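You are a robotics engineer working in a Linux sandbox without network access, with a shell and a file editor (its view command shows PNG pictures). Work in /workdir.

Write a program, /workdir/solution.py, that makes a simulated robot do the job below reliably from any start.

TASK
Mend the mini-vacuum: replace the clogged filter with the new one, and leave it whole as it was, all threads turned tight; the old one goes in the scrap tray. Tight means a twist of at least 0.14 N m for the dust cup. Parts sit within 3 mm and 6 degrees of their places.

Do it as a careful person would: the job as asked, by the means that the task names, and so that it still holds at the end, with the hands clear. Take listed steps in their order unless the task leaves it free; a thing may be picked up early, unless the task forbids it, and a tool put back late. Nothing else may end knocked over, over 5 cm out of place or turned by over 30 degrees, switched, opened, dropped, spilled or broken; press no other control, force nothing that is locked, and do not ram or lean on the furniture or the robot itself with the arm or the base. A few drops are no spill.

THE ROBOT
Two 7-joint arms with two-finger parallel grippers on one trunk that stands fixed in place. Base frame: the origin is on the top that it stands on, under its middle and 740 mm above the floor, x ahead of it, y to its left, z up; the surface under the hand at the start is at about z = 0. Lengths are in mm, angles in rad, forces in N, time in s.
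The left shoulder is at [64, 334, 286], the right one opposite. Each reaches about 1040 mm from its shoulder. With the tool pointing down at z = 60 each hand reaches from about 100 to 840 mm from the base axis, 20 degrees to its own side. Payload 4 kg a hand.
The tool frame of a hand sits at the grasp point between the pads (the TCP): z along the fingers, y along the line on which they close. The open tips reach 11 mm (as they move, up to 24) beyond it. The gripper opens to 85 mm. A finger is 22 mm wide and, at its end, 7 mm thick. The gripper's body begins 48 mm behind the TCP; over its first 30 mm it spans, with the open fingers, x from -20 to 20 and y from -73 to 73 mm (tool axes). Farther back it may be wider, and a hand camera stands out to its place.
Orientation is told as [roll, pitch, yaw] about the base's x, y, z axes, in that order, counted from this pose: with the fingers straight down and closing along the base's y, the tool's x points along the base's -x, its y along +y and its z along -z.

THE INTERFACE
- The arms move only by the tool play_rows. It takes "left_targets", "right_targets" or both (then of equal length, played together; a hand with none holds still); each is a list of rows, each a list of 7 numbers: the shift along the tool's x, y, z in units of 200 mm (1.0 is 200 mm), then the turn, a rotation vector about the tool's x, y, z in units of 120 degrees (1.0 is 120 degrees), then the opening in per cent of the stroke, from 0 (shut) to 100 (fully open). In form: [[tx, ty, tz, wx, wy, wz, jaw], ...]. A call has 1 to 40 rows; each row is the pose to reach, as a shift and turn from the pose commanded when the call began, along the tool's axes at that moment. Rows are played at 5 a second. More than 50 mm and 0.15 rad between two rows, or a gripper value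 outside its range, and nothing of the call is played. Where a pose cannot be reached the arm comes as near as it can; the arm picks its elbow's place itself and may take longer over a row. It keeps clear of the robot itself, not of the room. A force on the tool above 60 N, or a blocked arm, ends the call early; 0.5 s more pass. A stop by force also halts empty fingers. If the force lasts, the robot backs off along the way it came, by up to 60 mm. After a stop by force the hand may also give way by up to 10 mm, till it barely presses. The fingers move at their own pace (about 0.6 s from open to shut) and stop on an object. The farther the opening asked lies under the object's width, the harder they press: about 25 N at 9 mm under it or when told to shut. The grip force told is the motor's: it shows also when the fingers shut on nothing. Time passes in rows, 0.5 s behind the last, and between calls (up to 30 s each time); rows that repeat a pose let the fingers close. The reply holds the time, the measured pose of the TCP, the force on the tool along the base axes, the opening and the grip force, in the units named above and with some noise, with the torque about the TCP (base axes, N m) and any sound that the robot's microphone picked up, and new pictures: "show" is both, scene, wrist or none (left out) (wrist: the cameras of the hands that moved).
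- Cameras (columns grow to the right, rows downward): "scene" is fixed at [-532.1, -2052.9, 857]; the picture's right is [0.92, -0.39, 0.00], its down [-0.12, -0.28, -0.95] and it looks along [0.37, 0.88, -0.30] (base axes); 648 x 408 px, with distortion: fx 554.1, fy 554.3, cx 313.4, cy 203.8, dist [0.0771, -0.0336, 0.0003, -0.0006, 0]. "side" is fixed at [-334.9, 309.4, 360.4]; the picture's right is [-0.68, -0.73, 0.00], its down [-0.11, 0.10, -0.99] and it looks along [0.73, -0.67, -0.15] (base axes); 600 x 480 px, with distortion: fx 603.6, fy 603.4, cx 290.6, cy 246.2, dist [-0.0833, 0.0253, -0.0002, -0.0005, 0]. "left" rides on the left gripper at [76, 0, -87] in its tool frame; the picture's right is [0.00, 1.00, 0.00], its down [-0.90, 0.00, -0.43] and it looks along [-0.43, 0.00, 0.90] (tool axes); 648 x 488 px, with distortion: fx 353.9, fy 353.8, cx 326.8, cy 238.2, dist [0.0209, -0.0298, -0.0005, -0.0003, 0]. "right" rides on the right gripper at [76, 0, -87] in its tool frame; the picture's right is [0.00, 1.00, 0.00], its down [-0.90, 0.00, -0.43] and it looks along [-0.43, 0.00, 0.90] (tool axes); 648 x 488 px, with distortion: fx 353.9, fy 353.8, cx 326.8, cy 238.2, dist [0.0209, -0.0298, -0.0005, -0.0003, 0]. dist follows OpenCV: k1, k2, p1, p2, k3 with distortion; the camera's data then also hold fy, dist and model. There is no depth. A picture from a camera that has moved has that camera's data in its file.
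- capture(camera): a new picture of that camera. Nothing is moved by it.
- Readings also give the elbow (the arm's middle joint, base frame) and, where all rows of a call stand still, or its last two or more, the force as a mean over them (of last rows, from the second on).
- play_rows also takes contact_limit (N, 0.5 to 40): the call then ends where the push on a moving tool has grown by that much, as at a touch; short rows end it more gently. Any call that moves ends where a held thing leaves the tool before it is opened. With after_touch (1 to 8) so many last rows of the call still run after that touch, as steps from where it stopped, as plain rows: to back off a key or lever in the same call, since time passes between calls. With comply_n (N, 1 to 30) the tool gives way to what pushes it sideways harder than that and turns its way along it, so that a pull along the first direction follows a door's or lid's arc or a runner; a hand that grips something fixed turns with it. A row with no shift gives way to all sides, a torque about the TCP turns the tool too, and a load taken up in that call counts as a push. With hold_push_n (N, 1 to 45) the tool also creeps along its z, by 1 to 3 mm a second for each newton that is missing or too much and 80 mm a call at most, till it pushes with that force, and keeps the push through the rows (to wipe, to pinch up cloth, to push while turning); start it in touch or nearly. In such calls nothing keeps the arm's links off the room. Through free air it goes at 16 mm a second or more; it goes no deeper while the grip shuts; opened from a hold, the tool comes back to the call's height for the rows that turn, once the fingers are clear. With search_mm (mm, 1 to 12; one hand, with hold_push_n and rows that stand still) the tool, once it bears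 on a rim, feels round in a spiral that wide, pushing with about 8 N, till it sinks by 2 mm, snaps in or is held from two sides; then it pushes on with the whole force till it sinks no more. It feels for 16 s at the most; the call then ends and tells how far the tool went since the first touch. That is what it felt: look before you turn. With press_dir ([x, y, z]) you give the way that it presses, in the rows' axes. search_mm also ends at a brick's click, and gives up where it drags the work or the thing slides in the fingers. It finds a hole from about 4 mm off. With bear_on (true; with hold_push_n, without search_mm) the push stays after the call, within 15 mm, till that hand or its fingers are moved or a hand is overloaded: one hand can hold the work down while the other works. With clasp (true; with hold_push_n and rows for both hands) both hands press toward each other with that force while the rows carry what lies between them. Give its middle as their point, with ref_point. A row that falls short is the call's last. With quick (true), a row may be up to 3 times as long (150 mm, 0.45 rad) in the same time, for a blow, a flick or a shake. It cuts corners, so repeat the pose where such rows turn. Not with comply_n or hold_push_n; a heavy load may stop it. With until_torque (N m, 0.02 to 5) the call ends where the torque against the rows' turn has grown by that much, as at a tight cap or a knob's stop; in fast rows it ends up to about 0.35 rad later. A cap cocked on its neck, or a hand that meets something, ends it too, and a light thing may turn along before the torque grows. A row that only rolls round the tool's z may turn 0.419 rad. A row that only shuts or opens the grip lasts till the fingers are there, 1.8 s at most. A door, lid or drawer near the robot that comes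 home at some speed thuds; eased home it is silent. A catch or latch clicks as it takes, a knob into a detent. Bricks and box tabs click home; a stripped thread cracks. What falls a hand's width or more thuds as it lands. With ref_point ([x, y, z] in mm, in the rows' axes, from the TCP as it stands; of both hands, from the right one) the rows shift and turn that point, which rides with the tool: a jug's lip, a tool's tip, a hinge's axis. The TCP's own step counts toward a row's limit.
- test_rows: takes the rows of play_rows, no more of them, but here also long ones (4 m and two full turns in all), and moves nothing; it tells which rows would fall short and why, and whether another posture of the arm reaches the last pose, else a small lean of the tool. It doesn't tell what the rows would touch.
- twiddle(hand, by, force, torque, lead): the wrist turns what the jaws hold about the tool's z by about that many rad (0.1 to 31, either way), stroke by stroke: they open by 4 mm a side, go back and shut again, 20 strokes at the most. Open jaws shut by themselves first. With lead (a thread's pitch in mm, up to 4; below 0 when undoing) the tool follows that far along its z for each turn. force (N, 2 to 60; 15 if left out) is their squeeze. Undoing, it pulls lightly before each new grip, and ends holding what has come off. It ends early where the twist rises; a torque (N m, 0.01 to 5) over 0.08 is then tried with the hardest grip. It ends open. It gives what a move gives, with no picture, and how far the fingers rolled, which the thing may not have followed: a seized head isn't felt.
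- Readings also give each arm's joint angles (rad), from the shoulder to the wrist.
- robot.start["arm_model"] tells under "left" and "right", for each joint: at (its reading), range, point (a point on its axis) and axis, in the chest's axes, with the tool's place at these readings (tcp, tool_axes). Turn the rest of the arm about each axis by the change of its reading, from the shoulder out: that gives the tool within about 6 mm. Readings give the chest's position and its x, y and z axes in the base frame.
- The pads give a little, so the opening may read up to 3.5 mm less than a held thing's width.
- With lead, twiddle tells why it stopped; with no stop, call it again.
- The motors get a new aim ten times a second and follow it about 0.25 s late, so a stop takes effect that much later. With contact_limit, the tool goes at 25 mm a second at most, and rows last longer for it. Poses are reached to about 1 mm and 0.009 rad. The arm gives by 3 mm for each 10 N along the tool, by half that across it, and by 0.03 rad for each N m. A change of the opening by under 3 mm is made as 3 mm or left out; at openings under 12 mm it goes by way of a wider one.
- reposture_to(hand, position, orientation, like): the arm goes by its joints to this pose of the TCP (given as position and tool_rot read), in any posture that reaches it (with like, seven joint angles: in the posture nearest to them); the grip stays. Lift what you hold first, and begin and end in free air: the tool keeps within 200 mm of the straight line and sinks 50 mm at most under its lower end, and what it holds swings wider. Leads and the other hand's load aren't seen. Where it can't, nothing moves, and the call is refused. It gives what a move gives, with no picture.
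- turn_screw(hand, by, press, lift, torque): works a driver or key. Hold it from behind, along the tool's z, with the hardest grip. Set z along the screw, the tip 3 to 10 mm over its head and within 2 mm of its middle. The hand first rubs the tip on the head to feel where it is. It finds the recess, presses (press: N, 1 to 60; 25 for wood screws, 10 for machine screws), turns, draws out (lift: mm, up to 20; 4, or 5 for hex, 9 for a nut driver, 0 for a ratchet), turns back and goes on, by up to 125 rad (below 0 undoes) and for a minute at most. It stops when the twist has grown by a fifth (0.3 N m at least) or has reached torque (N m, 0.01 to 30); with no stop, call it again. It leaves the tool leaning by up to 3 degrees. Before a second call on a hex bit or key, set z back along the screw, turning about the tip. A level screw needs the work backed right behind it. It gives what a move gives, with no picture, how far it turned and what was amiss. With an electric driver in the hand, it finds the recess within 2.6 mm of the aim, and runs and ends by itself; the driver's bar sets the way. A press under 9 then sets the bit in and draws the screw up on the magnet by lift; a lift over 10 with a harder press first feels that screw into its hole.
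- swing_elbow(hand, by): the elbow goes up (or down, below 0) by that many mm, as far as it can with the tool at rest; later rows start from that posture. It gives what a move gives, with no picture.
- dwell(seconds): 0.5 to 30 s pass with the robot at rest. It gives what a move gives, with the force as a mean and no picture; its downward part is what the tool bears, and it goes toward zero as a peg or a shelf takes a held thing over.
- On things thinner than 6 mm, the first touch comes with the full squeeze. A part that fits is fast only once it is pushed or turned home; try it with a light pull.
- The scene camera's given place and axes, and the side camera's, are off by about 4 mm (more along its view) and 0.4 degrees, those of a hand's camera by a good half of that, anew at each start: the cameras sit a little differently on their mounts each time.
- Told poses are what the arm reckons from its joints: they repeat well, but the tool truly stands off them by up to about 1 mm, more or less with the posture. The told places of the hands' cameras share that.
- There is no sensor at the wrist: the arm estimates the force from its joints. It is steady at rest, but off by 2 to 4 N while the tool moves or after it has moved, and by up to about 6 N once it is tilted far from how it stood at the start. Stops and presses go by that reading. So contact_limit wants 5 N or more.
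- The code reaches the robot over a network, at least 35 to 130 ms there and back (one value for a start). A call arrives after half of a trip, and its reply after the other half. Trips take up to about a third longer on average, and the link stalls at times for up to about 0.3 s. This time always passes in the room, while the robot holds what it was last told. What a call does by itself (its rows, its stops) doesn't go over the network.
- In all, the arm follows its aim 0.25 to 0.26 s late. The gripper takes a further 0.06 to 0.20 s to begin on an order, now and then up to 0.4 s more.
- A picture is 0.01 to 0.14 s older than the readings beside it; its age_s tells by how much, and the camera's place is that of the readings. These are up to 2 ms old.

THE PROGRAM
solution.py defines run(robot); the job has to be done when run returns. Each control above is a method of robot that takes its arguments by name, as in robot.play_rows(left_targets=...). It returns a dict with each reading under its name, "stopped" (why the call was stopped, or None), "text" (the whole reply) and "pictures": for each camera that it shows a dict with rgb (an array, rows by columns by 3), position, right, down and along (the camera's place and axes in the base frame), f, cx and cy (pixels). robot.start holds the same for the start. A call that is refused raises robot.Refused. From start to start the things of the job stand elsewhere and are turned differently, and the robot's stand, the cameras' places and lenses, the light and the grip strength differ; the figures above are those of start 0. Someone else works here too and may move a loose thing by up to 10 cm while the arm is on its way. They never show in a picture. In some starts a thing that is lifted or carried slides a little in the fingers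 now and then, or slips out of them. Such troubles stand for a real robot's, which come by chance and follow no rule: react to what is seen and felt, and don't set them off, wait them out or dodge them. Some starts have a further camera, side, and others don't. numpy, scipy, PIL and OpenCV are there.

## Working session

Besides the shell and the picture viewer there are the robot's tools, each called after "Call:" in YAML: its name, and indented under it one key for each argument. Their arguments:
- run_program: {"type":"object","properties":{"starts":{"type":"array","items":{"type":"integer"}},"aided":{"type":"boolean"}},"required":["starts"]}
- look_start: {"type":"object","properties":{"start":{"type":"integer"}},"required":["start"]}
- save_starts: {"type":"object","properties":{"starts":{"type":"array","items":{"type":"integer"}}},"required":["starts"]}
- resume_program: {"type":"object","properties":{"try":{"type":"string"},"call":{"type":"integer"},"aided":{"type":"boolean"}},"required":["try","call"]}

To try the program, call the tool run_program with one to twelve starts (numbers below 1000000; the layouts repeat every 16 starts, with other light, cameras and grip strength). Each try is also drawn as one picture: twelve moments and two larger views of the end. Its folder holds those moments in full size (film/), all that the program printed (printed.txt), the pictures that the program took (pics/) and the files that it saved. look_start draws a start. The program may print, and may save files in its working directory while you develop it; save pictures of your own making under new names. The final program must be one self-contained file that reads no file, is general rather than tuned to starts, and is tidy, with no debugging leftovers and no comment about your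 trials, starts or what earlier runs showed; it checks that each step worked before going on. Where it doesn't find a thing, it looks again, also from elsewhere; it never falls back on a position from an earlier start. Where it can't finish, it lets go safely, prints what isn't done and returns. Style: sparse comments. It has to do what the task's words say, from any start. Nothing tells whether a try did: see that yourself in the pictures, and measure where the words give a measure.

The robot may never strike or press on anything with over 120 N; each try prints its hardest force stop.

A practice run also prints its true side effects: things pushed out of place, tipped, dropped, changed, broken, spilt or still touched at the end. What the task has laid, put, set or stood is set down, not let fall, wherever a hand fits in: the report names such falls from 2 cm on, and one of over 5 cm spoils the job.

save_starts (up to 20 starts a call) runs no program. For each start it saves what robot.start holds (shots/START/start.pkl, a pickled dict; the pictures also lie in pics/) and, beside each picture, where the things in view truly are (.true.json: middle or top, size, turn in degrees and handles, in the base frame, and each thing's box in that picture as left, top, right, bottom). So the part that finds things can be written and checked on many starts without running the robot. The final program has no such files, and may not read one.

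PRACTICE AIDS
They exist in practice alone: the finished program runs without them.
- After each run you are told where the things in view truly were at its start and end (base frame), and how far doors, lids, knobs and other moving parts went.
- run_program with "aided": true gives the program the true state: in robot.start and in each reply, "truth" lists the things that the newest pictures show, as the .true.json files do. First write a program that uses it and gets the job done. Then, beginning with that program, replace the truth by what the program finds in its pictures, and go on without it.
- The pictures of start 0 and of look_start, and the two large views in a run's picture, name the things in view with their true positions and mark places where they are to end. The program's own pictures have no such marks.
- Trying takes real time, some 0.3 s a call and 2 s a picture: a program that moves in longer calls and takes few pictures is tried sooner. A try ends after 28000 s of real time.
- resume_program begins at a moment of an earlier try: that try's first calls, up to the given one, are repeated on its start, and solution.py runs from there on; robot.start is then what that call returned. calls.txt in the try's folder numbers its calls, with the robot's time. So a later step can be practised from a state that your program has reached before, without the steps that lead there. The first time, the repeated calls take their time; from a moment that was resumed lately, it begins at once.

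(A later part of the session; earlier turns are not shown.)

Call:
run_program:
  starts: [432,433,434,435,436,437,438,439,440,441,442,443]
  aided: true

```text
start 432: the program ran to its end; ended at 523 s after 273 calls; force stops 0; side effects: none; picture: runs/048_start432/film.png
truly, at the start (base frame, mm): vacuum motor unit middle [230.0, -200.0, 69.0], turned -90.0 degrees; new filter middle [144.0, -363.0, 30.0], turned -21.0 degrees; dust cup middle [230.0, -200.0, 168.0], turned -90.0 degrees; crevice nozzle middle [230.0, -200.0, 227.0], turned -90.0 degrees; scrap top [274.0, -344.0, 4.0], turned -104.0 degrees; mophead leaflet middle [339.0, -660.0, 133.0], turned -90.0 degrees; green spray head middle [385.0, 9.0, 56.0], turned -90.0 degrees; blue spray head middle [310.0, 9.0, 56.0], turned -90.0 degrees; yellow spray head middle [235.0, 9.0, 56.0], turned -90.0 degrees; scrap tray middle [274.0, -344.0, 15.0], turned -104.0 degrees; vacuum leaflet middle [563.0, -239.0, 133.0], turned -90.0 degrees; peg board middle [310.0, 5.0, 26.0], turned -90.0 degrees; sprayer leaflet middle [569.0, 250.0, 133.0], turned -90.0 degrees; swivel post middle [120.0, -450.0, 28.0], turned 0.0 degrees; mop frame middle [90.0, -645.0, 24.0], turned -90.0 degrees
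truly, at the end (base frame, mm): vacuum motor unit middle [229.0, -199.0, 69.0], turned -92.0 degrees; new filter middle [230.0, -199.0, 140.0], turned 68.0 degrees; dust cup middle [229.0, -199.0, 168.0], turned 121.0 degrees; crevice nozzle middle [229.0, -199.0, 227.0], turned 121.0 degrees; clogged filter middle [274.0, -342.0, 34.0], turned -138.0 degrees; scrap top [273.0, -345.0, 4.0], turned -103.0 degrees; sprayer leaflet middle [569.0, 250.0, 133.0], turned -90.0 degrees; yellow spray head middle [235.0, 9.0, 56.0], turned -90.0 degrees; dosing cup middle [155.0, -5.0, 28.0], turned -90.0 degrees; blue spray head middle [310.0, 9.0, 56.0], turned -90.0 degrees; scrap tray middle [273.0, -345.0, 15.0], turned -103.0 degrees; green spray head middle [385.0, 9.0, 56.0], turned -90.0 degrees; green screw collar middle [155.0, 70.0, 18.0], turned -90.0 degrees; peg board middle [310.0, 5.0, 26.0], turned -90.0 degrees; swivel post middle [120.0, -450.0, 28.0], turned 0.0 degrees
calls 273 sim 523 real 881 cpu 73  INJECTED drop at row 18 of 36 travel<go_above | the dust cup slipped out of the fingers. | the dust cup is not where it was. | Done:

start 433: the program ran to its end; ended at 446 s after 235 calls; force stops 0; side effects: none; picture: runs/048_start433/film.png
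truly, at the start (base frame, mm): vacuum motor unit middle [280.0, -200.0, 69.0], turned -90.0 degrees; new filter middle [310.0, -80.0, 30.0], turned -118.0 degrees; dust cup middle [280.0, -200.0, 168.0], turned -90.0 degrees; crevice nozzle middle [280.0, -200.0, 227.0], turned -90.0 degrees; scrap top [249.0, -328.0, 4.0], turned -89.0 degrees; green spray head middle [435.0, 9.0, 56.0], turned -90.0 degrees; blue spray head middle [360.0, 9.0, 56.0], turned -90.0 degrees; mophead leaflet middle [389.0, -660.0, 133.0], turned -90.0 degrees; yellow spray head middle [285.0, 9.0, 56.0], turned -90.0 degrees; vacuum leaflet middle [605.0, -192.0, 133.0], turned -90.0 degrees; peg board middle [360.0, 5.0, 26.0], turned -90.0 degrees; light switch rocker middle [735.0, -650.0, 453.0], turned to 7.0 degrees (shut -7.0, open 7.0); dosing cup middle [205.0, -5.0, 28.0], turned -90.0 degrees; sprayer leaflet middle [619.0, 250.0, 133.0], turned -90.0 degrees; swivel post middle [170.0, -450.0, 28.0], turned 0.0 degrees
truly, at the end (base frame, mm): vacuum motor unit middle [281.0, -200.0, 69.0], turned -85.0 degrees; new filter middle [281.0, -200.0, 140.0], turned -174.0 degrees; dust cup middle [281.0, -200.0, 168.0], turned -89.0 degrees; crevice nozzle middle [281.0, -200.0, 227.0], turned -89.0 degrees; clogged filter middle [250.0, -328.0, 34.0], turned -102.0 degrees; scrap top [249.0, -328.0, 4.0], turned -89.0 degrees; sprayer leaflet middle [619.0, 250.0, 133.0], turned -90.0 degrees; yellow spray head middle [285.0, 9.0, 56.0], turned -90.0 degrees; dosing cup middle [205.0, -5.0, 28.0], turned -90.0 degrees; blue spray head middle [360.0, 9.0, 56.0], turned -90.0 degrees; scrap tray middle [249.0, -328.0, 15.0], turned -89.0 degrees; green spray head middle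 [435.0, 9.0, 56.0], turned -90.0 degrees; green screw collar middle [205.0, 70.0, 18.0], turned -90.0 degrees; peg board middle [360.0, 5.0, 26.0], turned -90.0 degrees
truly, parts that move: light switch rocker turns from -7 (shut) to 7 (open) degrees: 7 at the start, 7 to 7 on the way, 7 at the end
calls 235 sim 446 real 755 cpu 44  INJECTED drop at row 6 of 13 travel<go_above | the mesh shroud slipped out of the fingers. | Done:

start 434: the program ran to its end; ended at 464 s after 240 calls; force stops 0; side effects: none; picture: runs/048_start434/film.png
truly, at the start (base frame, mm): vacuum motor unit middle [230.0, -200.0, 69.0], turned -90.0 degrees; new filter middle [188.0, -134.0, 30.0], turned 31.0 degrees; dust cup middle [230.0, -200.0, 168.0], turned -90.0 degrees; crevice nozzle middle [230.0, -200.0, 227.0], turned -90.0 degrees; scrap top [229.0, -348.0, 4.0], turned -94.0 degrees; mophead leaflet middle [339.0, -660.0, 133.0], turned -90.0 degrees; green spray head middle [385.0, 9.0, 56.0], turned -90.0 degrees; blue spray head middle [310.0, 9.0, 56.0], turned -90.0 degrees; vacuum leaflet middle [560.0, -232.0, 133.0], turned -90.0 degrees; yellow spray head middle [235.0, 9.0, 56.0], turned -90.0 degrees; peg board middle [310.0, 5.0, 26.0], turned -90.0 degrees; scrap tray middle [229.0, -348.0, 15.0], turned -94.0 degrees
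truly, at the end (base frame, mm): vacuum motor unit middle [231.0, -201.0, 69.0], turned -89.0 degrees; new filter middle [231.0, -201.0, 140.0], turned -33.0 degrees; dust cup middle [231.0, -201.0, 168.0], turned -88.0 degrees; crevice nozzle middle [231.0, -201.0, 227.0], turned -88.0 degrees; clogged filter middle [229.0, -348.0, 34.0], turned -156.0 degrees; scrap top [229.0, -348.0, 4.0], turned -94.0 degrees; sprayer leaflet middle [569.0, 250.0, 133.0], turned -90.0 degrees; yellow spray head middle [235.0, 9.0, 56.0], turned -90.0 degrees; dosing cup middle [155.0, -5.0, 28.0], turned -90.0 degrees; blue spray head middle [310.0, 9.0, 56.0], turned -90.0 degrees; scrap tray middle [229.0, -348.0, 15.0], turned -94.0 degrees; green spray head middle [385.0, 9.0, 56.0], turned -90.0 degrees; green screw collar middle [155.0, 70.0, 18.0], turned -90.0 degrees; peg board middle [310.0, 5.0, 26.0], turned -90.0 degrees
calls 240 sim 464 real 871 cpu 47  INJECTED drop at row 4 of 13 travel<go_above | the mesh shroud slipped out of the fingers. | Done:

start 435: the program ran to its end; ended at 468 s after 252 calls; force stops 0; side effects: none; picture: runs/048_start435/film.png
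truly, at the start (base frame, mm): vacuum motor unit middle [230.0, -200.0, 69.0], turned -90.0 degrees; new filter middle [155.0, -143.0, 30.0], turned 159.0 degrees; dust cup middle [230.0, -200.0, 168.0], turned -90.0 degrees; crevice nozzle middle [230.0, -200.0, 227.0], turned -90.0 degrees; scrap top [279.0, -344.0, 4.0], turned -59.0 degrees; vacuum leaflet middle [556.0, -226.0, 133.0], turned -92.0 degrees; mophead leaflet middle [339.0, -660.0, 133.0], turned -90.0 degrees; scrap tray middle [279.0, -344.0, 15.0], turned -59.0 degrees; light switch rocker middle [685.0, -650.0, 453.0], turned to 7.0 degrees (shut -7.0, open 7.0); green spray head middle [385.0, 9.0, 56.0], turned -90.0 degrees; blue spray head middle [310.0, 9.0, 56.0], turned -90.0 degrees; yellow spray head middle [235.0, 9.0, 56.0], turned -90.0 degrees; swivel post middle [120.0, -450.0, 28.0], turned 0.0 degrees; peg board middle [310.0, 5.0, 26.0], turned -90.0 degrees
truly, at the end (base frame, mm): vacuum motor unit middle [230.0, -201.0, 69.0], turned -88.0 degrees; new filter middle [231.0, -201.0, 140.0], turned 82.0 degrees; foam sleeve middle [231.0, -201.0, 140.0], turned 52.0 degrees; mesh shroud middle [432.0, -221.0, 21.0], turned -27.0 degrees; dust cup middle [367.0, -271.0, 50.0], turned -45.0 degrees; crevice nozzle middle [367.0, -271.0, 109.0], turned -45.0 degrees; clogged filter middle [278.0, -344.0, 34.0], turned -113.0 degrees; scrap top [279.0, -344.0, 4.0], turned -59.0 degrees; sprayer leaflet middle [569.0, 250.0, 133.0], turned -90.0 degrees; scrap tray middle [279.0, -344.0, 15.0], turned -59.0 degrees; swivel post middle [120.0, -450.0, 28.0], turned 0.0 degrees; vacuum leaflet middle [556.0, -226.0, 133.0], turned -92.0 degrees; green spray head middle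 [385.0, 9.0, 56.0], turned -90.0 degrees; yellow spray head middle [235.0, 9.0, 56.0], turned -90.0 degrees; blue spray head middle [310.0, 9.0, 56.0], turned -90.0 degrees
truly, parts that move: light switch rocker turns from -7 (shut) to 7 (open) degrees: 7 at the start, 7 to 7 on the way, 7 at the end
calls 252 sim 468 real 701 cpu 95  INJECTED drop at row 4 of 6 rise<lift | the hand cannot get at the mesh shroud. | the hand cannot get at the mesh shroud. | the hand cannot get at the mesh shroud. | the hand cannot get at the mesh shroud. | Stopped, because the hand cannot get at the mesh shroud.

start 436: the program ran to its end; ended at 598 s after 300 calls; force stops 0; side effects: none; picture: runs/048_start436/film.png
truly, at the start (base frame, mm): vacuum motor unit middle [280.0, -200.0, 69.0], turned -90.0 degrees; new filter middle [184.0, -147.0, 30.0], turned 19.0 degrees; dust cup middle [280.0, -200.0, 168.0], turned -90.0 degrees; crevice nozzle middle [280.0, -200.0, 227.0], turned -90.0 degrees; scrap top [230.0, -332.0, 4.0], turned -114.0 degrees; green spray head middle [435.0, 9.0, 56.0], turned -90.0 degrees; blue spray head middle [360.0, 9.0, 56.0], turned -90.0 degrees; yellow spray head middle [285.0, 9.0, 56.0], turned -90.0 degrees; vacuum leaflet middle [585.0, -197.0, 133.0], turned -93.0 degrees; mophead leaflet middle [389.0, -660.0, 133.0], turned -90.0 degrees; peg board middle [360.0, 5.0, 26.0], turned -90.0 degrees; swivel post middle [170.0, -450.0, 28.0], turned 0.0 degrees; scrap tray middle [230.0, -332.0, 15.0], turned -114.0 degrees; sprayer leaflet middle [619.0, 250.0, 133.0], turned -90.0 degrees; dosing cup middle [205.0, -5.0, 28.0], turned -90.0 degrees
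truly, at the end (base frame, mm): vacuum motor unit middle [280.0, -200.0, 69.0], turned -85.0 degrees; new filter middle [279.0, -201.0, 140.0], turned -42.0 degrees; dust cup middle [280.0, -200.0, 168.0], turned 148.0 degrees; crevice nozzle middle [280.0, -200.0, 227.0], turned 148.0 degrees; clogged filter middle [230.0, -331.0, 34.0], turned -126.0 degrees; scrap top [230.0, -332.0, 4.0], turned -114.0 degrees; yellow spray head middle [285.0, 9.0, 56.0], turned -90.0 degrees; sprayer leaflet middle [619.0, 250.0, 133.0], turned -90.0 degrees; dosing cup middle [205.0, -5.0, 28.0], turned -90.0 degrees; blue spray head middle [360.0, 9.0, 56.0], turned -90.0 degrees; scrap tray middle [230.0, -332.0, 15.0], turned -114.0 degrees; green spray head middle [435.0, 9.0, 56.0], turned -90.0 degrees; green screw collar middle [205.0, 70.0, 18.0], turned -90.0 degrees; peg board middle [360.0, 5.0, 26.0], turned -90.0 degrees
calls 300 sim 598 real 990 cpu 89  the dust cup slipped out of the fingers. | INJECTED drop at row 3 of 14 travel<go_above | the foam sleeve slipped out of the fingers. | Done:

start 437: the program ran to its end; ended at 488 s after 250 calls; force stops 0; side effects: none; picture: runs/048_start437/film.png
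truly, at the start (base frame, mm): vacuum motor unit middle [280.0, -200.0, 69.0], turned -90.0 degrees; new filter middle [165.0, -236.0, 30.0], turned -57.0 degrees; dust cup middle [280.0, -200.0, 168.0], turned -90.0 degrees; crevice nozzle middle [280.0, -200.0, 227.0], turned -90.0 degrees; scrap top [377.0, -364.0, 4.0], turned -87.0 degrees; blue spray head middle [360.0, 9.0, 56.0], turned -90.0 degrees; green spray head middle [435.0, 9.0, 56.0], turned -90.0 degrees; yellow spray head middle [285.0, 9.0, 56.0], turned -90.0 degrees; mophead leaflet middle [389.0, -660.0, 133.0], turned -90.0 degrees; swivel post middle [170.0, -450.0, 28.0], turned 0.0 degrees; scrap tray middle [377.0, -364.0, 15.0], turned -87.0 degrees; peg board middle [360.0, 5.0, 26.0], turned -90.0 degrees
truly, at the end (base frame, mm): vacuum motor unit middle [279.0, -199.0, 69.0], turned -87.0 degrees; new filter middle [279.0, -200.0, 140.0], turned -119.0 degrees; mesh shroud middle [280.0, -199.0, 148.0], turned -84.0 degrees; dust cup middle [309.0, -270.0, 28.0], turned -72.0 degrees; crevice nozzle middle [253.0, -288.0, 28.0], turned -72.0 degrees; clogged filter middle [379.0, -366.0, 34.0], turned -85.0 degrees; scrap top [379.0, -366.0, 4.0], turned -87.0 degrees; sprayer leaflet middle [619.0, 250.0, 133.0], turned -90.0 degrees; scrap tray middle [379.0, -366.0, 15.0], turned -87.0 degrees; swivel post middle [170.0, -450.0, 28.0], turned 0.0 degrees; green spray head middle [435.0, 9.0, 56.0], turned -90.0 degrees; vacuum leaflet middle [599.0, -290.0, 133.0], turned -90.0 degrees; yellow spray head middle [285.0, 9.0, 56.0], turned -90.0 degrees; blue spray head middle [360.0, 9.0, 56.0], turned -90.0 degrees
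calls 250 sim 488 real 744 cpu 128  INJECTED drop at row 9 of 27 travel<go_above | the hand cannot get at the dust cup. | the hand cannot get at the dust cup. | the hand cannot get at the dust cup. | the hand cannot get at the dust cup. | Stopped, because the hand cannot get at the dust cup.

start 438: the program ran to its end; ended at 453 s after 254 calls; force stops 0; side effects: none; picture: runs/048_start438/film.png
truly, at the start (base frame, mm): vacuum motor unit middle [330.0, -200.0, 69.0], turned -90.0 degrees; new filter middle [188.0, -392.0, 30.0], turned 53.0 degrees; dust cup middle [330.0, -200.0, 168.0], turned -90.0 degrees; crevice nozzle middle [330.0, -200.0, 227.0], turned -90.0 degrees; scrap top [331.0, -357.0, 4.0], turned -95.0 degrees; green spray head middle [485.0, 9.0, 56.0], turned -90.0 degrees; blue spray head middle [410.0, 9.0, 56.0], turned -90.0 degrees; yellow spray head middle [335.0, 9.0, 56.0], turned -90.0 degrees; peg board middle [410.0, 5.0, 26.0], turned -90.0 degrees; vacuum leaflet middle [650.0, -215.0, 133.0], turned -86.0 degrees; dosing cup middle [255.0, -5.0, 28.0], turned -90.0 degrees; swivel post middle [220.0, -450.0, 28.0], turned 0.0 degrees; mophead leaflet middle [439.0, -660.0, 133.0], turned -90.0 degrees; scrap tray middle [331.0, -357.0, 15.0], turned -95.0 degrees
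truly, at the end (base frame, mm): vacuum motor unit middle [330.0, -199.0, 69.0], turned -93.0 degrees; new filter middle [330.0, -199.0, 140.0], turned 158.0 degrees; dust cup middle [330.0, -199.0, 168.0], turned -91.0 degrees; crevice nozzle middle [330.0, -199.0, 227.0], turned -91.0 degrees; clogged filter middle [331.0, -357.0, 34.0], turned -144.0 degrees; scrap top [331.0, -357.0, 4.0], turned -95.0 degrees; yellow spray head middle [335.0, 9.0, 56.0], turned -90.0 degrees; sprayer leaflet middle [669.0, 250.0, 133.0], turned -90.0 degrees; dosing cup middle [255.0, -5.0, 28.0], turned -90.0 degrees; blue spray head middle [410.0, 9.0, 56.0], turned -90.0 degrees; green spray head middle [485.0, 9.0, 56.0], turned -90.0 degrees; scrap tray middle [331.0, -357.0, 15.0], turned -95.0 degrees; green screw collar middle [255.0, 70.0, 18.0], turned -90.0 degrees; peg board middle [410.0, 5.0, 26.0], turned -90.0 degrees
calls 254 sim 453 real 811 cpu 46  INJECTED drop at row 3 of 6 rise<lift | the foam sleeve slipped out of the fingers. | Done:

start 439: the program ran to its end; ended at 497 s after 255 calls; force stops 0; side effects: none; picture: runs/048_start439/film.png
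truly, at the start (base frame, mm): vacuum motor unit middle [280.0, -300.0, 69.0], turned -90.0 degrees; new filter middle [140.0, -341.0, 30.0], turned -48.0 degrees; dust cup middle [280.0, -300.0, 168.0], turned -90.0 degrees; crevice nozzle middle [280.0, -300.0, 227.0], turned -90.0 degrees; scrap top [269.0, -428.0, 4.0], turned 15.0 degrees; vacuum leaflet middle [610.0, -313.0, 133.0], turned -90.0 degrees; scrap tray middle [269.0, -428.0, 15.0], turned 15.0 degrees; blue spray head middle [360.0, -91.0, 56.0], turned -90.0 degrees; green spray head middle [435.0, -91.0, 56.0], turned -90.0 degrees; yellow spray head middle [285.0, -91.0, 56.0], turned -90.0 degrees; mophead leaflet middle [389.0, -760.0, 133.0], turned -90.0 degrees; swivel post middle [170.0, -550.0, 28.0], turned 0.0 degrees; peg board middle [360.0, -95.0, 26.0], turned -90.0 degrees
truly, at the end (base frame, mm): vacuum motor unit middle [280.0, -300.0, 69.0], turned -90.0 degrees; new filter middle [279.0, -300.0, 140.0], turned -36.0 degrees; dust cup middle [280.0, -300.0, 168.0], turned -91.0 degrees; crevice nozzle middle [280.0, -300.0, 227.0], turned -91.0 degrees; clogged filter middle [270.0, -427.0, 34.0], turned -150.0 degrees; scrap top [269.0, -428.0, 4.0], turned 15.0 degrees; yellow spray head middle [285.0, -91.0, 56.0], turned -90.0 degrees; sprayer leaflet middle [619.0, 150.0, 133.0], turned -90.0 degrees; blue spray head middle [360.0, -91.0, 56.0], turned -90.0 degrees; dosing cup middle [205.0, -105.0, 28.0], turned -90.0 degrees; green spray head middle [435.0, -91.0, 56.0], turned -90.0 degrees; scrap tray middle [269.0, -428.0, 15.0], turned 15.0 degrees; green screw collar middle [205.0, -30.0, 18.0], turned -90.0 degrees; peg board middle [360.0, -95.0, 26.0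], turned -90.0 degrees; yellow bottle middle [450.0, 360.0, 61.0], turned -90.0 degrees
calls 255 sim 496 real 842 cpu 61  INJECTED drop at row 1 of 9 travel<go_above | the new filter slipped out of the fingers. | Done:

start 440: the program ran to its end; ended at 437 s after 235 calls; force stops 0; side effects: sv clogged was dropped, not set down; picture: runs/048_start440/film.png
truly, at the start (base frame, mm): vacuum motor unit middle [230.0, -200.0, 69.0], turned -90.0 degrees; new filter middle [335.0, -217.0, 30.0], turned 131.0 degrees; dust cup middle [230.0, -200.0, 168.0], turned -90.0 degrees; crevice nozzle middle [230.0, -200.0, 227.0], turned -90.0 degrees; scrap top [249.0, -347.0, 4.0], turned -158.0 degrees; green spray head middle [385.0, 9.0, 56.0], turned -90.0 degrees; vacuum leaflet middle [561.0, -213.0, 133.0], turned -90.0 degrees; blue spray head middle [310.0, 9.0, 56.0], turned -90.0 degrees; yellow spray head middle [235.0, 9.0, 56.0], turned -90.0 degrees; light switch rocker middle [685.0, -650.0, 453.0], turned to 7.0 degrees (shut -7.0, open 7.0); peg board middle [310.0, 5.0, 26.0], turned -90.0 degrees; mophead leaflet middle [339.0, -660.0, 133.0], turned -90.0 degrees; scrap tray middle [249.0, -347.0, 15.0], turned -158.0 degrees
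truly, at the end (base frame, mm): vacuum motor unit middle [230.0, -199.0, 69.0], turned -90.0 degrees; new filter middle [230.0, -200.0, 140.0], turned 161.0 degrees; dust cup middle [230.0, -199.0, 168.0], turned -86.0 degrees; crevice nozzle middle [230.0, -199.0, 227.0], turned -86.0 degrees; clogged filter middle [269.0, -350.0, 17.0], turned -164.0 degrees; scrap top [249.0, -347.0, 4.0], turned -158.0 degrees; sprayer leaflet middle [569.0, 250.0, 133.0], turned -90.0 degrees; yellow spray head middle [235.0, 9.0, 56.0], turned -90.0 degrees; dosing cup middle [155.0, -5.0, 28.0], turned -90.0 degrees; blue spray head middle [310.0, 9.0, 56.0], turned -90.0 degrees; scrap tray middle [249.0, -347.0, 15.0], turned -158.0 degrees; green spray head middle [385.0, 9.0, 56.0], turned -90.0 degrees; green screw collar middle [155.0, 70.0, 18.0], turned -90.0 degrees; peg board middle [310.0, 5.0, 26.0], turned -90.0 degrees; swivel post middle [120.0, -450.0, 28.0], turned 0.0 degrees
truly, parts that move: light switch rocker turns from -7 (shut) to 7 (open) degrees: 7 at the start, 7 to 7 on the way, 7 at the end
calls 235 sim 437 real 810 cpu 49  INJECTED drop at row 5 of 9 travel<go_above | the clogged filter slipped out of the fingers. | Done:

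start 441: the program ran to its end; ended at 615 s after 326 calls; force stops 0; side effects: none; picture: runs/048_start441/film.png
truly, at the start (base frame, mm): vacuum motor unit middle [230.0, -200.0, 69.0], turned -90.0 degrees; new filter middle [309.0, -181.0, 30.0], turned -3.0 degrees; dust cup middle [230.0, -200.0, 168.0], turned -90.0 degrees; crevice nozzle middle [230.0, -200.0, 227.0], turned -90.0 degrees; scrap top [278.0, -351.0, 4.0], turned -124.0 degrees; light switch rocker middle [685.0, -650.0, 453.0], turned to 7.0 degrees (shut -7.0, open 7.0); mophead leaflet middle [339.0, -660.0, 133.0], turned -90.0 degrees; green spray head middle [385.0, 9.0, 56.0], turned -90.0 degrees; blue spray head middle [310.0, 9.0, 56.0], turned -90.0 degrees; yellow spray head middle [235.0, 9.0, 56.0], turned -90.0 degrees; vacuum leaflet middle [546.0, -222.0, 133.0], turned -91.0 degrees; scrap tray middle [278.0, -351.0, 15.0], turned -124.0 degrees; peg board middle [310.0, 5.0, 26.0], turned -90.0 degrees
truly, at the end (base frame, mm): vacuum motor unit middle [230.0, -199.0, 69.0], turned -67.0 degrees; new filter middle [230.0, -199.0, 140.0], turned -16.0 degrees; dust cup middle [230.0, -199.0, 168.0], turned -78.0 degrees; crevice nozzle middle [230.0, -199.0, 227.0], turned -78.0 degrees; clogged filter middle [279.0, -350.0, 34.0], turned -119.0 degrees; scrap top [278.0, -351.0, 4.0], turned -124.0 degrees; sprayer leaflet middle [569.0, 250.0, 133.0], turned -90.0 degrees; yellow spray head middle [235.0, 9.0, 56.0], turned -90.0 degrees; dosing cup middle [155.0, -5.0, 28.0], turned -90.0 degrees; blue spray head middle [310.0, 9.0, 56.0], turned -90.0 degrees; scrap tray middle [278.0, -351.0, 15.0], turned -124.0 degrees; green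 spray head middle [385.0, 9.0, 56.0], turned -90.0 degrees; green screw collar middle [155.0, 70.0, 18.0], turned -90.0 degrees; peg board middle [310.0, 5.0, 26.0], turned -90.0 degrees; swivel post middle [120.0, -450.0, 28.0], turned 0.0 degrees
truly, parts that move: light switch rocker turns from -7 (shut) to 7 (open) degrees: 7 at the start, 7 to 7 on the way, 7 at the end
calls 326 sim 615 real 1108 cpu 85  the dust cup slipped out of the fingers. | INJECTED drop at row 10 of 13 travel<go_above | the mesh shroud slipped out of the fingers. | the dust cup slipped out of the fingers. | Done:

start 442: the program ran to its end; ended at 472 s after 254 calls; force stops 0; side effects: none; picture: runs/048_start442/film.png
truly, at the start (base frame, mm): vacuum motor unit middle [330.0, -300.0, 69.0], turned -90.0 degrees; new filter middle [332.0, -404.0, 30.0], turned 163.0 degrees; dust cup middle [330.0, -300.0, 168.0], turned -90.0 degrees; crevice nozzle middle [330.0, -300.0, 227.0], turned -90.0 degrees; scrap top [184.0, -433.0, 4.0], turned -106.0 degrees; green spray head middle [485.0, -91.0, 56.0], turned -90.0 degrees; blue spray head middle [410.0, -91.0, 56.0], turned -90.0 degrees; yellow spray head middle [335.0, -91.0, 56.0], turned -90.0 degrees; peg board middle [410.0, -95.0, 26.0], turned -90.0 degrees; sprayer leaflet middle [669.0, 150.0, 133.0], turned -90.0 degrees; swivel post middle [220.0, -550.0, 28.0], turned 0.0 degrees; scrap tray middle [184.0, -433.0, 15.0], turned -106.0 degrees; dosing cup middle [255.0, -105.0, 28.0], turned -90.0 degrees; green screw collar middle [255.0, -30.0, 18.0], turned -90.0 degrees
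truly, at the end (base frame, mm): vacuum motor unit middle [331.0, -300.0, 69.0], turned -93.0 degrees; new filter middle [331.0, -300.0, 140.0], turned -142.0 degrees; dust cup middle [331.0, -300.0, 168.0], turned 71.0 degrees; crevice nozzle middle [331.0, -300.0, 227.0], turned 71.0 degrees; clogged filter middle [183.0, -433.0, 34.0], turned -132.0 degrees; scrap top [184.0, -433.0, 4.0], turned -106.0 degrees; yellow spray head middle [335.0, -91.0, 56.0], turned -90.0 degrees; blue spray head middle [410.0, -91.0, 56.0], turned -90.0 degrees; dosing cup middle [255.0, -105.0, 28.0], turned -90.0 degrees; sprayer leaflet middle [669.0, 150.0, 133.0], turned -90.0 degrees; green spray head middle [485.0, -91.0, 56.0], turned -90.0 degrees; green screw collar middle [255.0, -30.0, 18.0], turned -90.0 degrees; peg board middle [410.0, -95.0, 26.0], turned -90.0 degrees; scrap tray middle [184.0, -433.0, 15.0], turned -106.0 degrees; yellow bottle middle [500.0, 360.0, 61.0], turned -90.0 degrees; green bottle middle [420.0, 360.0, 61.0], turned -90.0 degrees
calls 254 sim 472 real 847 cpu 51  INJECTED drop at row 3 of 6 rise<lift | the dust cup slipped out of the fingers. | Done:

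start 443: the program ran to its end; ended at 538 s after 276 calls; force stops 0; side effects: none; picture: runs/048_start443/film.png
truly, at the start (base frame, mm): vacuum motor unit middle [330.0, -250.0, 69.0], turned -90.0 degrees; new filter middle [172.0, -246.0, 30.0], turned 139.0 degrees; dust cup middle [330.0, -250.0, 168.0], turned -90.0 degrees; crevice nozzle middle [330.0, -250.0, 227.0], turned -90.0 degrees; scrap top [283.0, -381.0, 4.0], turned -100.0 degrees; blue spray head middle [410.0, -41.0, 56.0], turned -90.0 degrees; yellow spray head middle [335.0, -41.0, 56.0], turned -90.0 degrees; mophead leaflet middle [439.0, -710.0, 133.0], turned -90.0 degrees; green spray head middle [485.0, -41.0, 56.0], turned -90.0 degrees; scrap tray middle [283.0, -381.0, 15.0], turned -100.0 degrees; vacuum leaflet middle [641.0, -251.0, 133.0], turned -93.0 degrees; swivel post middle [220.0, -500.0, 28.0], turned 0.0 degrees; peg board middle [410.0, -45.0, 26.0], turned -90.0 degrees; dosing cup middle [255.0, -55.0, 28.0], turned -90.0 degrees; green screw collar middle [255.0, 20.0, 18.0], turned -90.0 degrees
truly, at the end (base frame, mm): vacuum motor unit middle [331.0, -250.0, 69.0], turned -87.0 degrees; new filter middle [330.0, -250.0, 140.0], turned 117.0 degrees; dust cup middle [331.0, -250.0, 168.0], turned -86.0 degrees; crevice nozzle middle [331.0, -250.0, 227.0], turned -86.0 degrees; clogged filter middle [282.0, -380.0, 34.0], turned -120.0 degrees; scrap top [283.0, -381.0, 4.0], turned -100.0 degrees; yellow spray head middle [335.0, -41.0, 56.0], turned -90.0 degrees; sprayer leaflet middle [669.0, 200.0, 133.0], turned -90.0 degrees; blue spray head middle [410.0, -41.0, 56.0], turned -90.0 degrees; dosing cup middle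 [255.0, -55.0, 28.0], turned -90.0 degrees; scrap tray middle [283.0, -381.0, 15.0], turned -100.0 degrees; green spray head middle [485.0, -41.0, 56.0], turned -90.0 degrees; green screw collar middle [255.0, 20.0, 18.0], turned -90.0 degrees; peg board middle [410.0, -45.0, 26.0], turned -90.0 degrees; yellow bottle middle [500.0, 410.0, 61.0], turned -90.0 degrees
calls 276 sim 538 real 906 cpu 58  INJECTED drop at row 11 of 14 travel<go_above | the mesh shroud slipped out of the fingers. | Done:
```

```bash
cd /workdir; for s in 436 441; do for n in $(grep -n "dust cup slipped out" runs/048_start$s/log.txt | cut -d: -f1); do echo "--- $s"; sed -n "$((n-7)),$((n-1))p" runs/048_start$s/log.txt | cut -c1-220; done; done; for d in runs/0{38,39,40,43,46,47,48}_*; do s=${d#*start}; if [ $((s%16)) = 4 ] && [ -f $d/log.txt ]; then echo $d; grep -A2 "watch_held<unscrew" $d/log.txt | tail -2 | cut -c1-170; fi; done
```

```text
--- 436
40 t85 R  twist<unscrew p[279.6 -199.6 210.1] r[-0.00 -0.00 -0.34] F[1.2 -1.0 -1.8] o56.1 ff34.0 q7 2.3
   twist 590 -> 590
41 t86 R  comes_free<unscrew p[279.9 -200.1 226.0] r[0.00 -0.00 -0.34] F[-0.2 -0.9 -1.2] o56.1 ff33.9 q7 2.3
42 t88 R  rise<unscrew p[279.5 -200.3 288.8] r[0.00 0.00 -0.34] F[-0.1 0.3 -1.7] o56.1 ff33.9 q7 2.3
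43 PIC#9 watch_held<unscrew dust cup [280, -200, 253] y140 t0
   held dust cup 0.62 0.64 0.53 0.48 in[-0.9 -0.2 87.1] slant-0.0 hand at[280.4 -201.0 201.7] err[0.3 -0.9 -1.3] t0
45 t93 R  travel<go_above p[395.6 -324.3 320.1] r[-0.01 0.00 -2.33] F[-0.8 0.2 -0.3] o38.7 ff0.1 q7 0.8 heard: thud stopped in row 18 (right hand): the held thing left the tool
--- 441
36 t66 R  twist<unscrew p[229.2 -200.1 206.5] r[0.00 0.00 0.21] F[-0.3 -0.2 0.0] o56.0 ff23.8 q7 2.7
37 t67 R  grip<twist p[229.2 -200.1 206.4] r[0.00 0.00 0.21] F[-0.2 0.5 -0.2] o68.4 ff0.0 q7 2.7
38 t76 R  twist<unscrew p[229.2 -199.4 206.1] r[0.00 0.00 1.10] F[-1.1 1.6 -0.4] o68.0 ff0.0 q7 -2.6
39 t77 R  grip<twist p[229.8 -199.7 206.4] r[0.00 -0.00 1.10] F[-0.5 1.5 -0.3] o55.6 ff23.9 q7 -2.6
40 t84 R  twist<unscrew p[229.1 -199.8 209.9] r[0.00 -0.00 -0.24] F[0.2 1.3 0.1] o55.6 ff23.0 q7 2.2
   twist 590 -> 590
41 t86 R  comes_free<unscrew p[229.7 -199.4 228.8] r[-0.00 -0.00 -0.23] F[-1.0 0.9 1.3] o42.5 ff0.0 q7 2.2 stopped in row 3 (right hand): TOUCH
--- 441
252 t445 R  approach<grasp p[379.9 -285.4 127.4] r[0.00 -0.00 -3.04] F[-1.9 -1.0 0.5] o74.9 ff0.1 q7 -0.0
253 PIC#62 approach<grasp 
   locate dust cup 0.69 table at[380.0 -285.7 0.0] err[0.0 0.3 0.0] t0
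254 t448 R  approach<grasp p[380.3 -285.5 84.7] r[0.00 -0.00 -3.04] F[-0.8 0.4 0.5] o74.9 ff0.0 q7 -0.0
255 t449 R  grip<grasp p[380.3 -285.6 84.7] r[-0.00 0.00 -3.04] F[0.0 1.1 0.7] o56.0 ff23.4 q7 -0.0
256 t450 R  comes_free<lift p[380.3 -285.0 100.5] r[-0.00 0.00 -3.04] F[-0.7 0.5 -1.3] o56.0 ff23.1 q7 -0.0
257 t451 R  rise<lift p[379.7 -285.1 150.5] r[-0.00 0.00 -3.04] F[0.7 1.2 0.7] o38.9 ff0.0 q7 -0.0 stopped in row 5 (right hand): the held thing left the tool
runs/038_start212
   held dust cup 0.59 0.65 0.56 0.65 in[-1.2 0.2 84.6] slant-0.8 hand at[281.4 -200.8 204.0] ax[-0.01 0.00 1.00] err[0.6 0.4 1.0] t0
46 t96 R  travel<go_above p[402.0 -341.8 169.5] r[0.00 0.01 -2.51] F[-1.1 2.4 -3.3] o56.1 ff44.6 q7 0.7
runs/039_start228
   held dust cup 0.56 0.62 0.54 0.62 in[-4.5 -0.1 84.1] slant-3.6 hand at[285.8 -202.8 204.6] ax[-0.06 0.02 1.00] err[1.9 -0.8 0.5] t0
46 t96 R  travel<go_above p[401.4 -313.5 168.4] r[-0.00 0.06 -3.14] F[0.5 0.3 0.1] o56.1 ff29.8 q7 -0.1
runs/040_start244
   held dust cup 0.63 0.66 0.58 0.63 in[-0.5 -0.1 85.4] slant-0.6 hand at[280.2 -201.2 203.2] err[-0.3 -0.1 0.2] t0
46 t100 R  travel<go_above p[402.0 -342.4 295.4] r[0.00 0.01 -2.51] F[-1.1 0.8 -1.1] o0.0 ff27.1 q7 0.7 heard: thud, thud stopped in row 21 (right hand): the held thing l
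runs/043_start260
   held dust cup 0.61 0.61 0.56 0.57 in[-0.8 0.1 85.2] slant-0.3 hand at[281.7 -201.4 202.6] err[0.4 -0.3 -0.4] t0
46 t96 R  travel<go_above p[401.8 -341.5 170.0] r[0.00 0.01 -2.51] F[1.0 3.6 -1.9] o55.7 ff41.2 q7 0.7
runs/046_start404
   held dust cup 0.65 0.66 0.54 0.55 in[-0.2 0.1 84.7] slant-0.3 hand at[279.8 -199.7 203.4] err[-0.5 0.4 0.4] t0
45 t93 R  travel<go_above p[403.0 -341.1 169.9] r[0.01 0.01 -2.51] F[0.2 -0.4 -1.0] o55.9 ff23.3 q7 0.7
runs/047_start420
   held dust cup 0.62 0.62 0.57 0.59 in[-1.0 0.1 86.1] slant-0.3 hand at[280.9 -201.1 202.2] err[0.8 -1.0 -0.8] t0
45 t94 R  travel<go_above p[403.0 -342.3 276.8] r[0.00 0.01 -2.51] F[1.7 2.0 -0.5] o0.0 ff30.1 q7 0.6 heard: thud stopped in row 21 (right hand): the held thing left the 
runs/048_start436
   held dust cup 0.62 0.64 0.53 0.48 in[-0.9 -0.2 87.1] slant-0.0 hand at[280.4 -201.0 201.7] err[0.3 -0.9 -1.3] t0
45 t93 R  travel<go_above p[395.6 -324.3 320.1] r[-0.01 0.00 -2.33] F[-0.8 0.2 -0.3] o38.7 ff0.1 q7 0.8 heard: thud stopped in row 18 (right hand): the held thing left th
```

```bash
cd /workdir && ls && wc -l src/*.py && cat build.sh
```

```text
build.sh
ex.py
lib0.py
pics
runs
shots
solution.py
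src
start0
tools
view
  296 src/core.py
   90 src/dev.py
   15 src/exp.py
  104 src/eyes.py
  643 src/job.py
  103 src/parts.py
  286 src/plan.py
  273 src/sight.py
   24 src/truth_eyes.py
 1834 total
#!/bin/bash
# build.sh dev|final
cd /workdir/src
case $1 in
 dev) cat core.py sight.py parts.py eyes.py plan.py job.py dev.py ;;
 final) cat core.py sight.py parts.py eyes.py plan.py job.py ;;
esac > ../solution.py
python3 -c "import ast;ast.parse(open('/workdir/solution.py').read())" && wc -l ../solution.py
```

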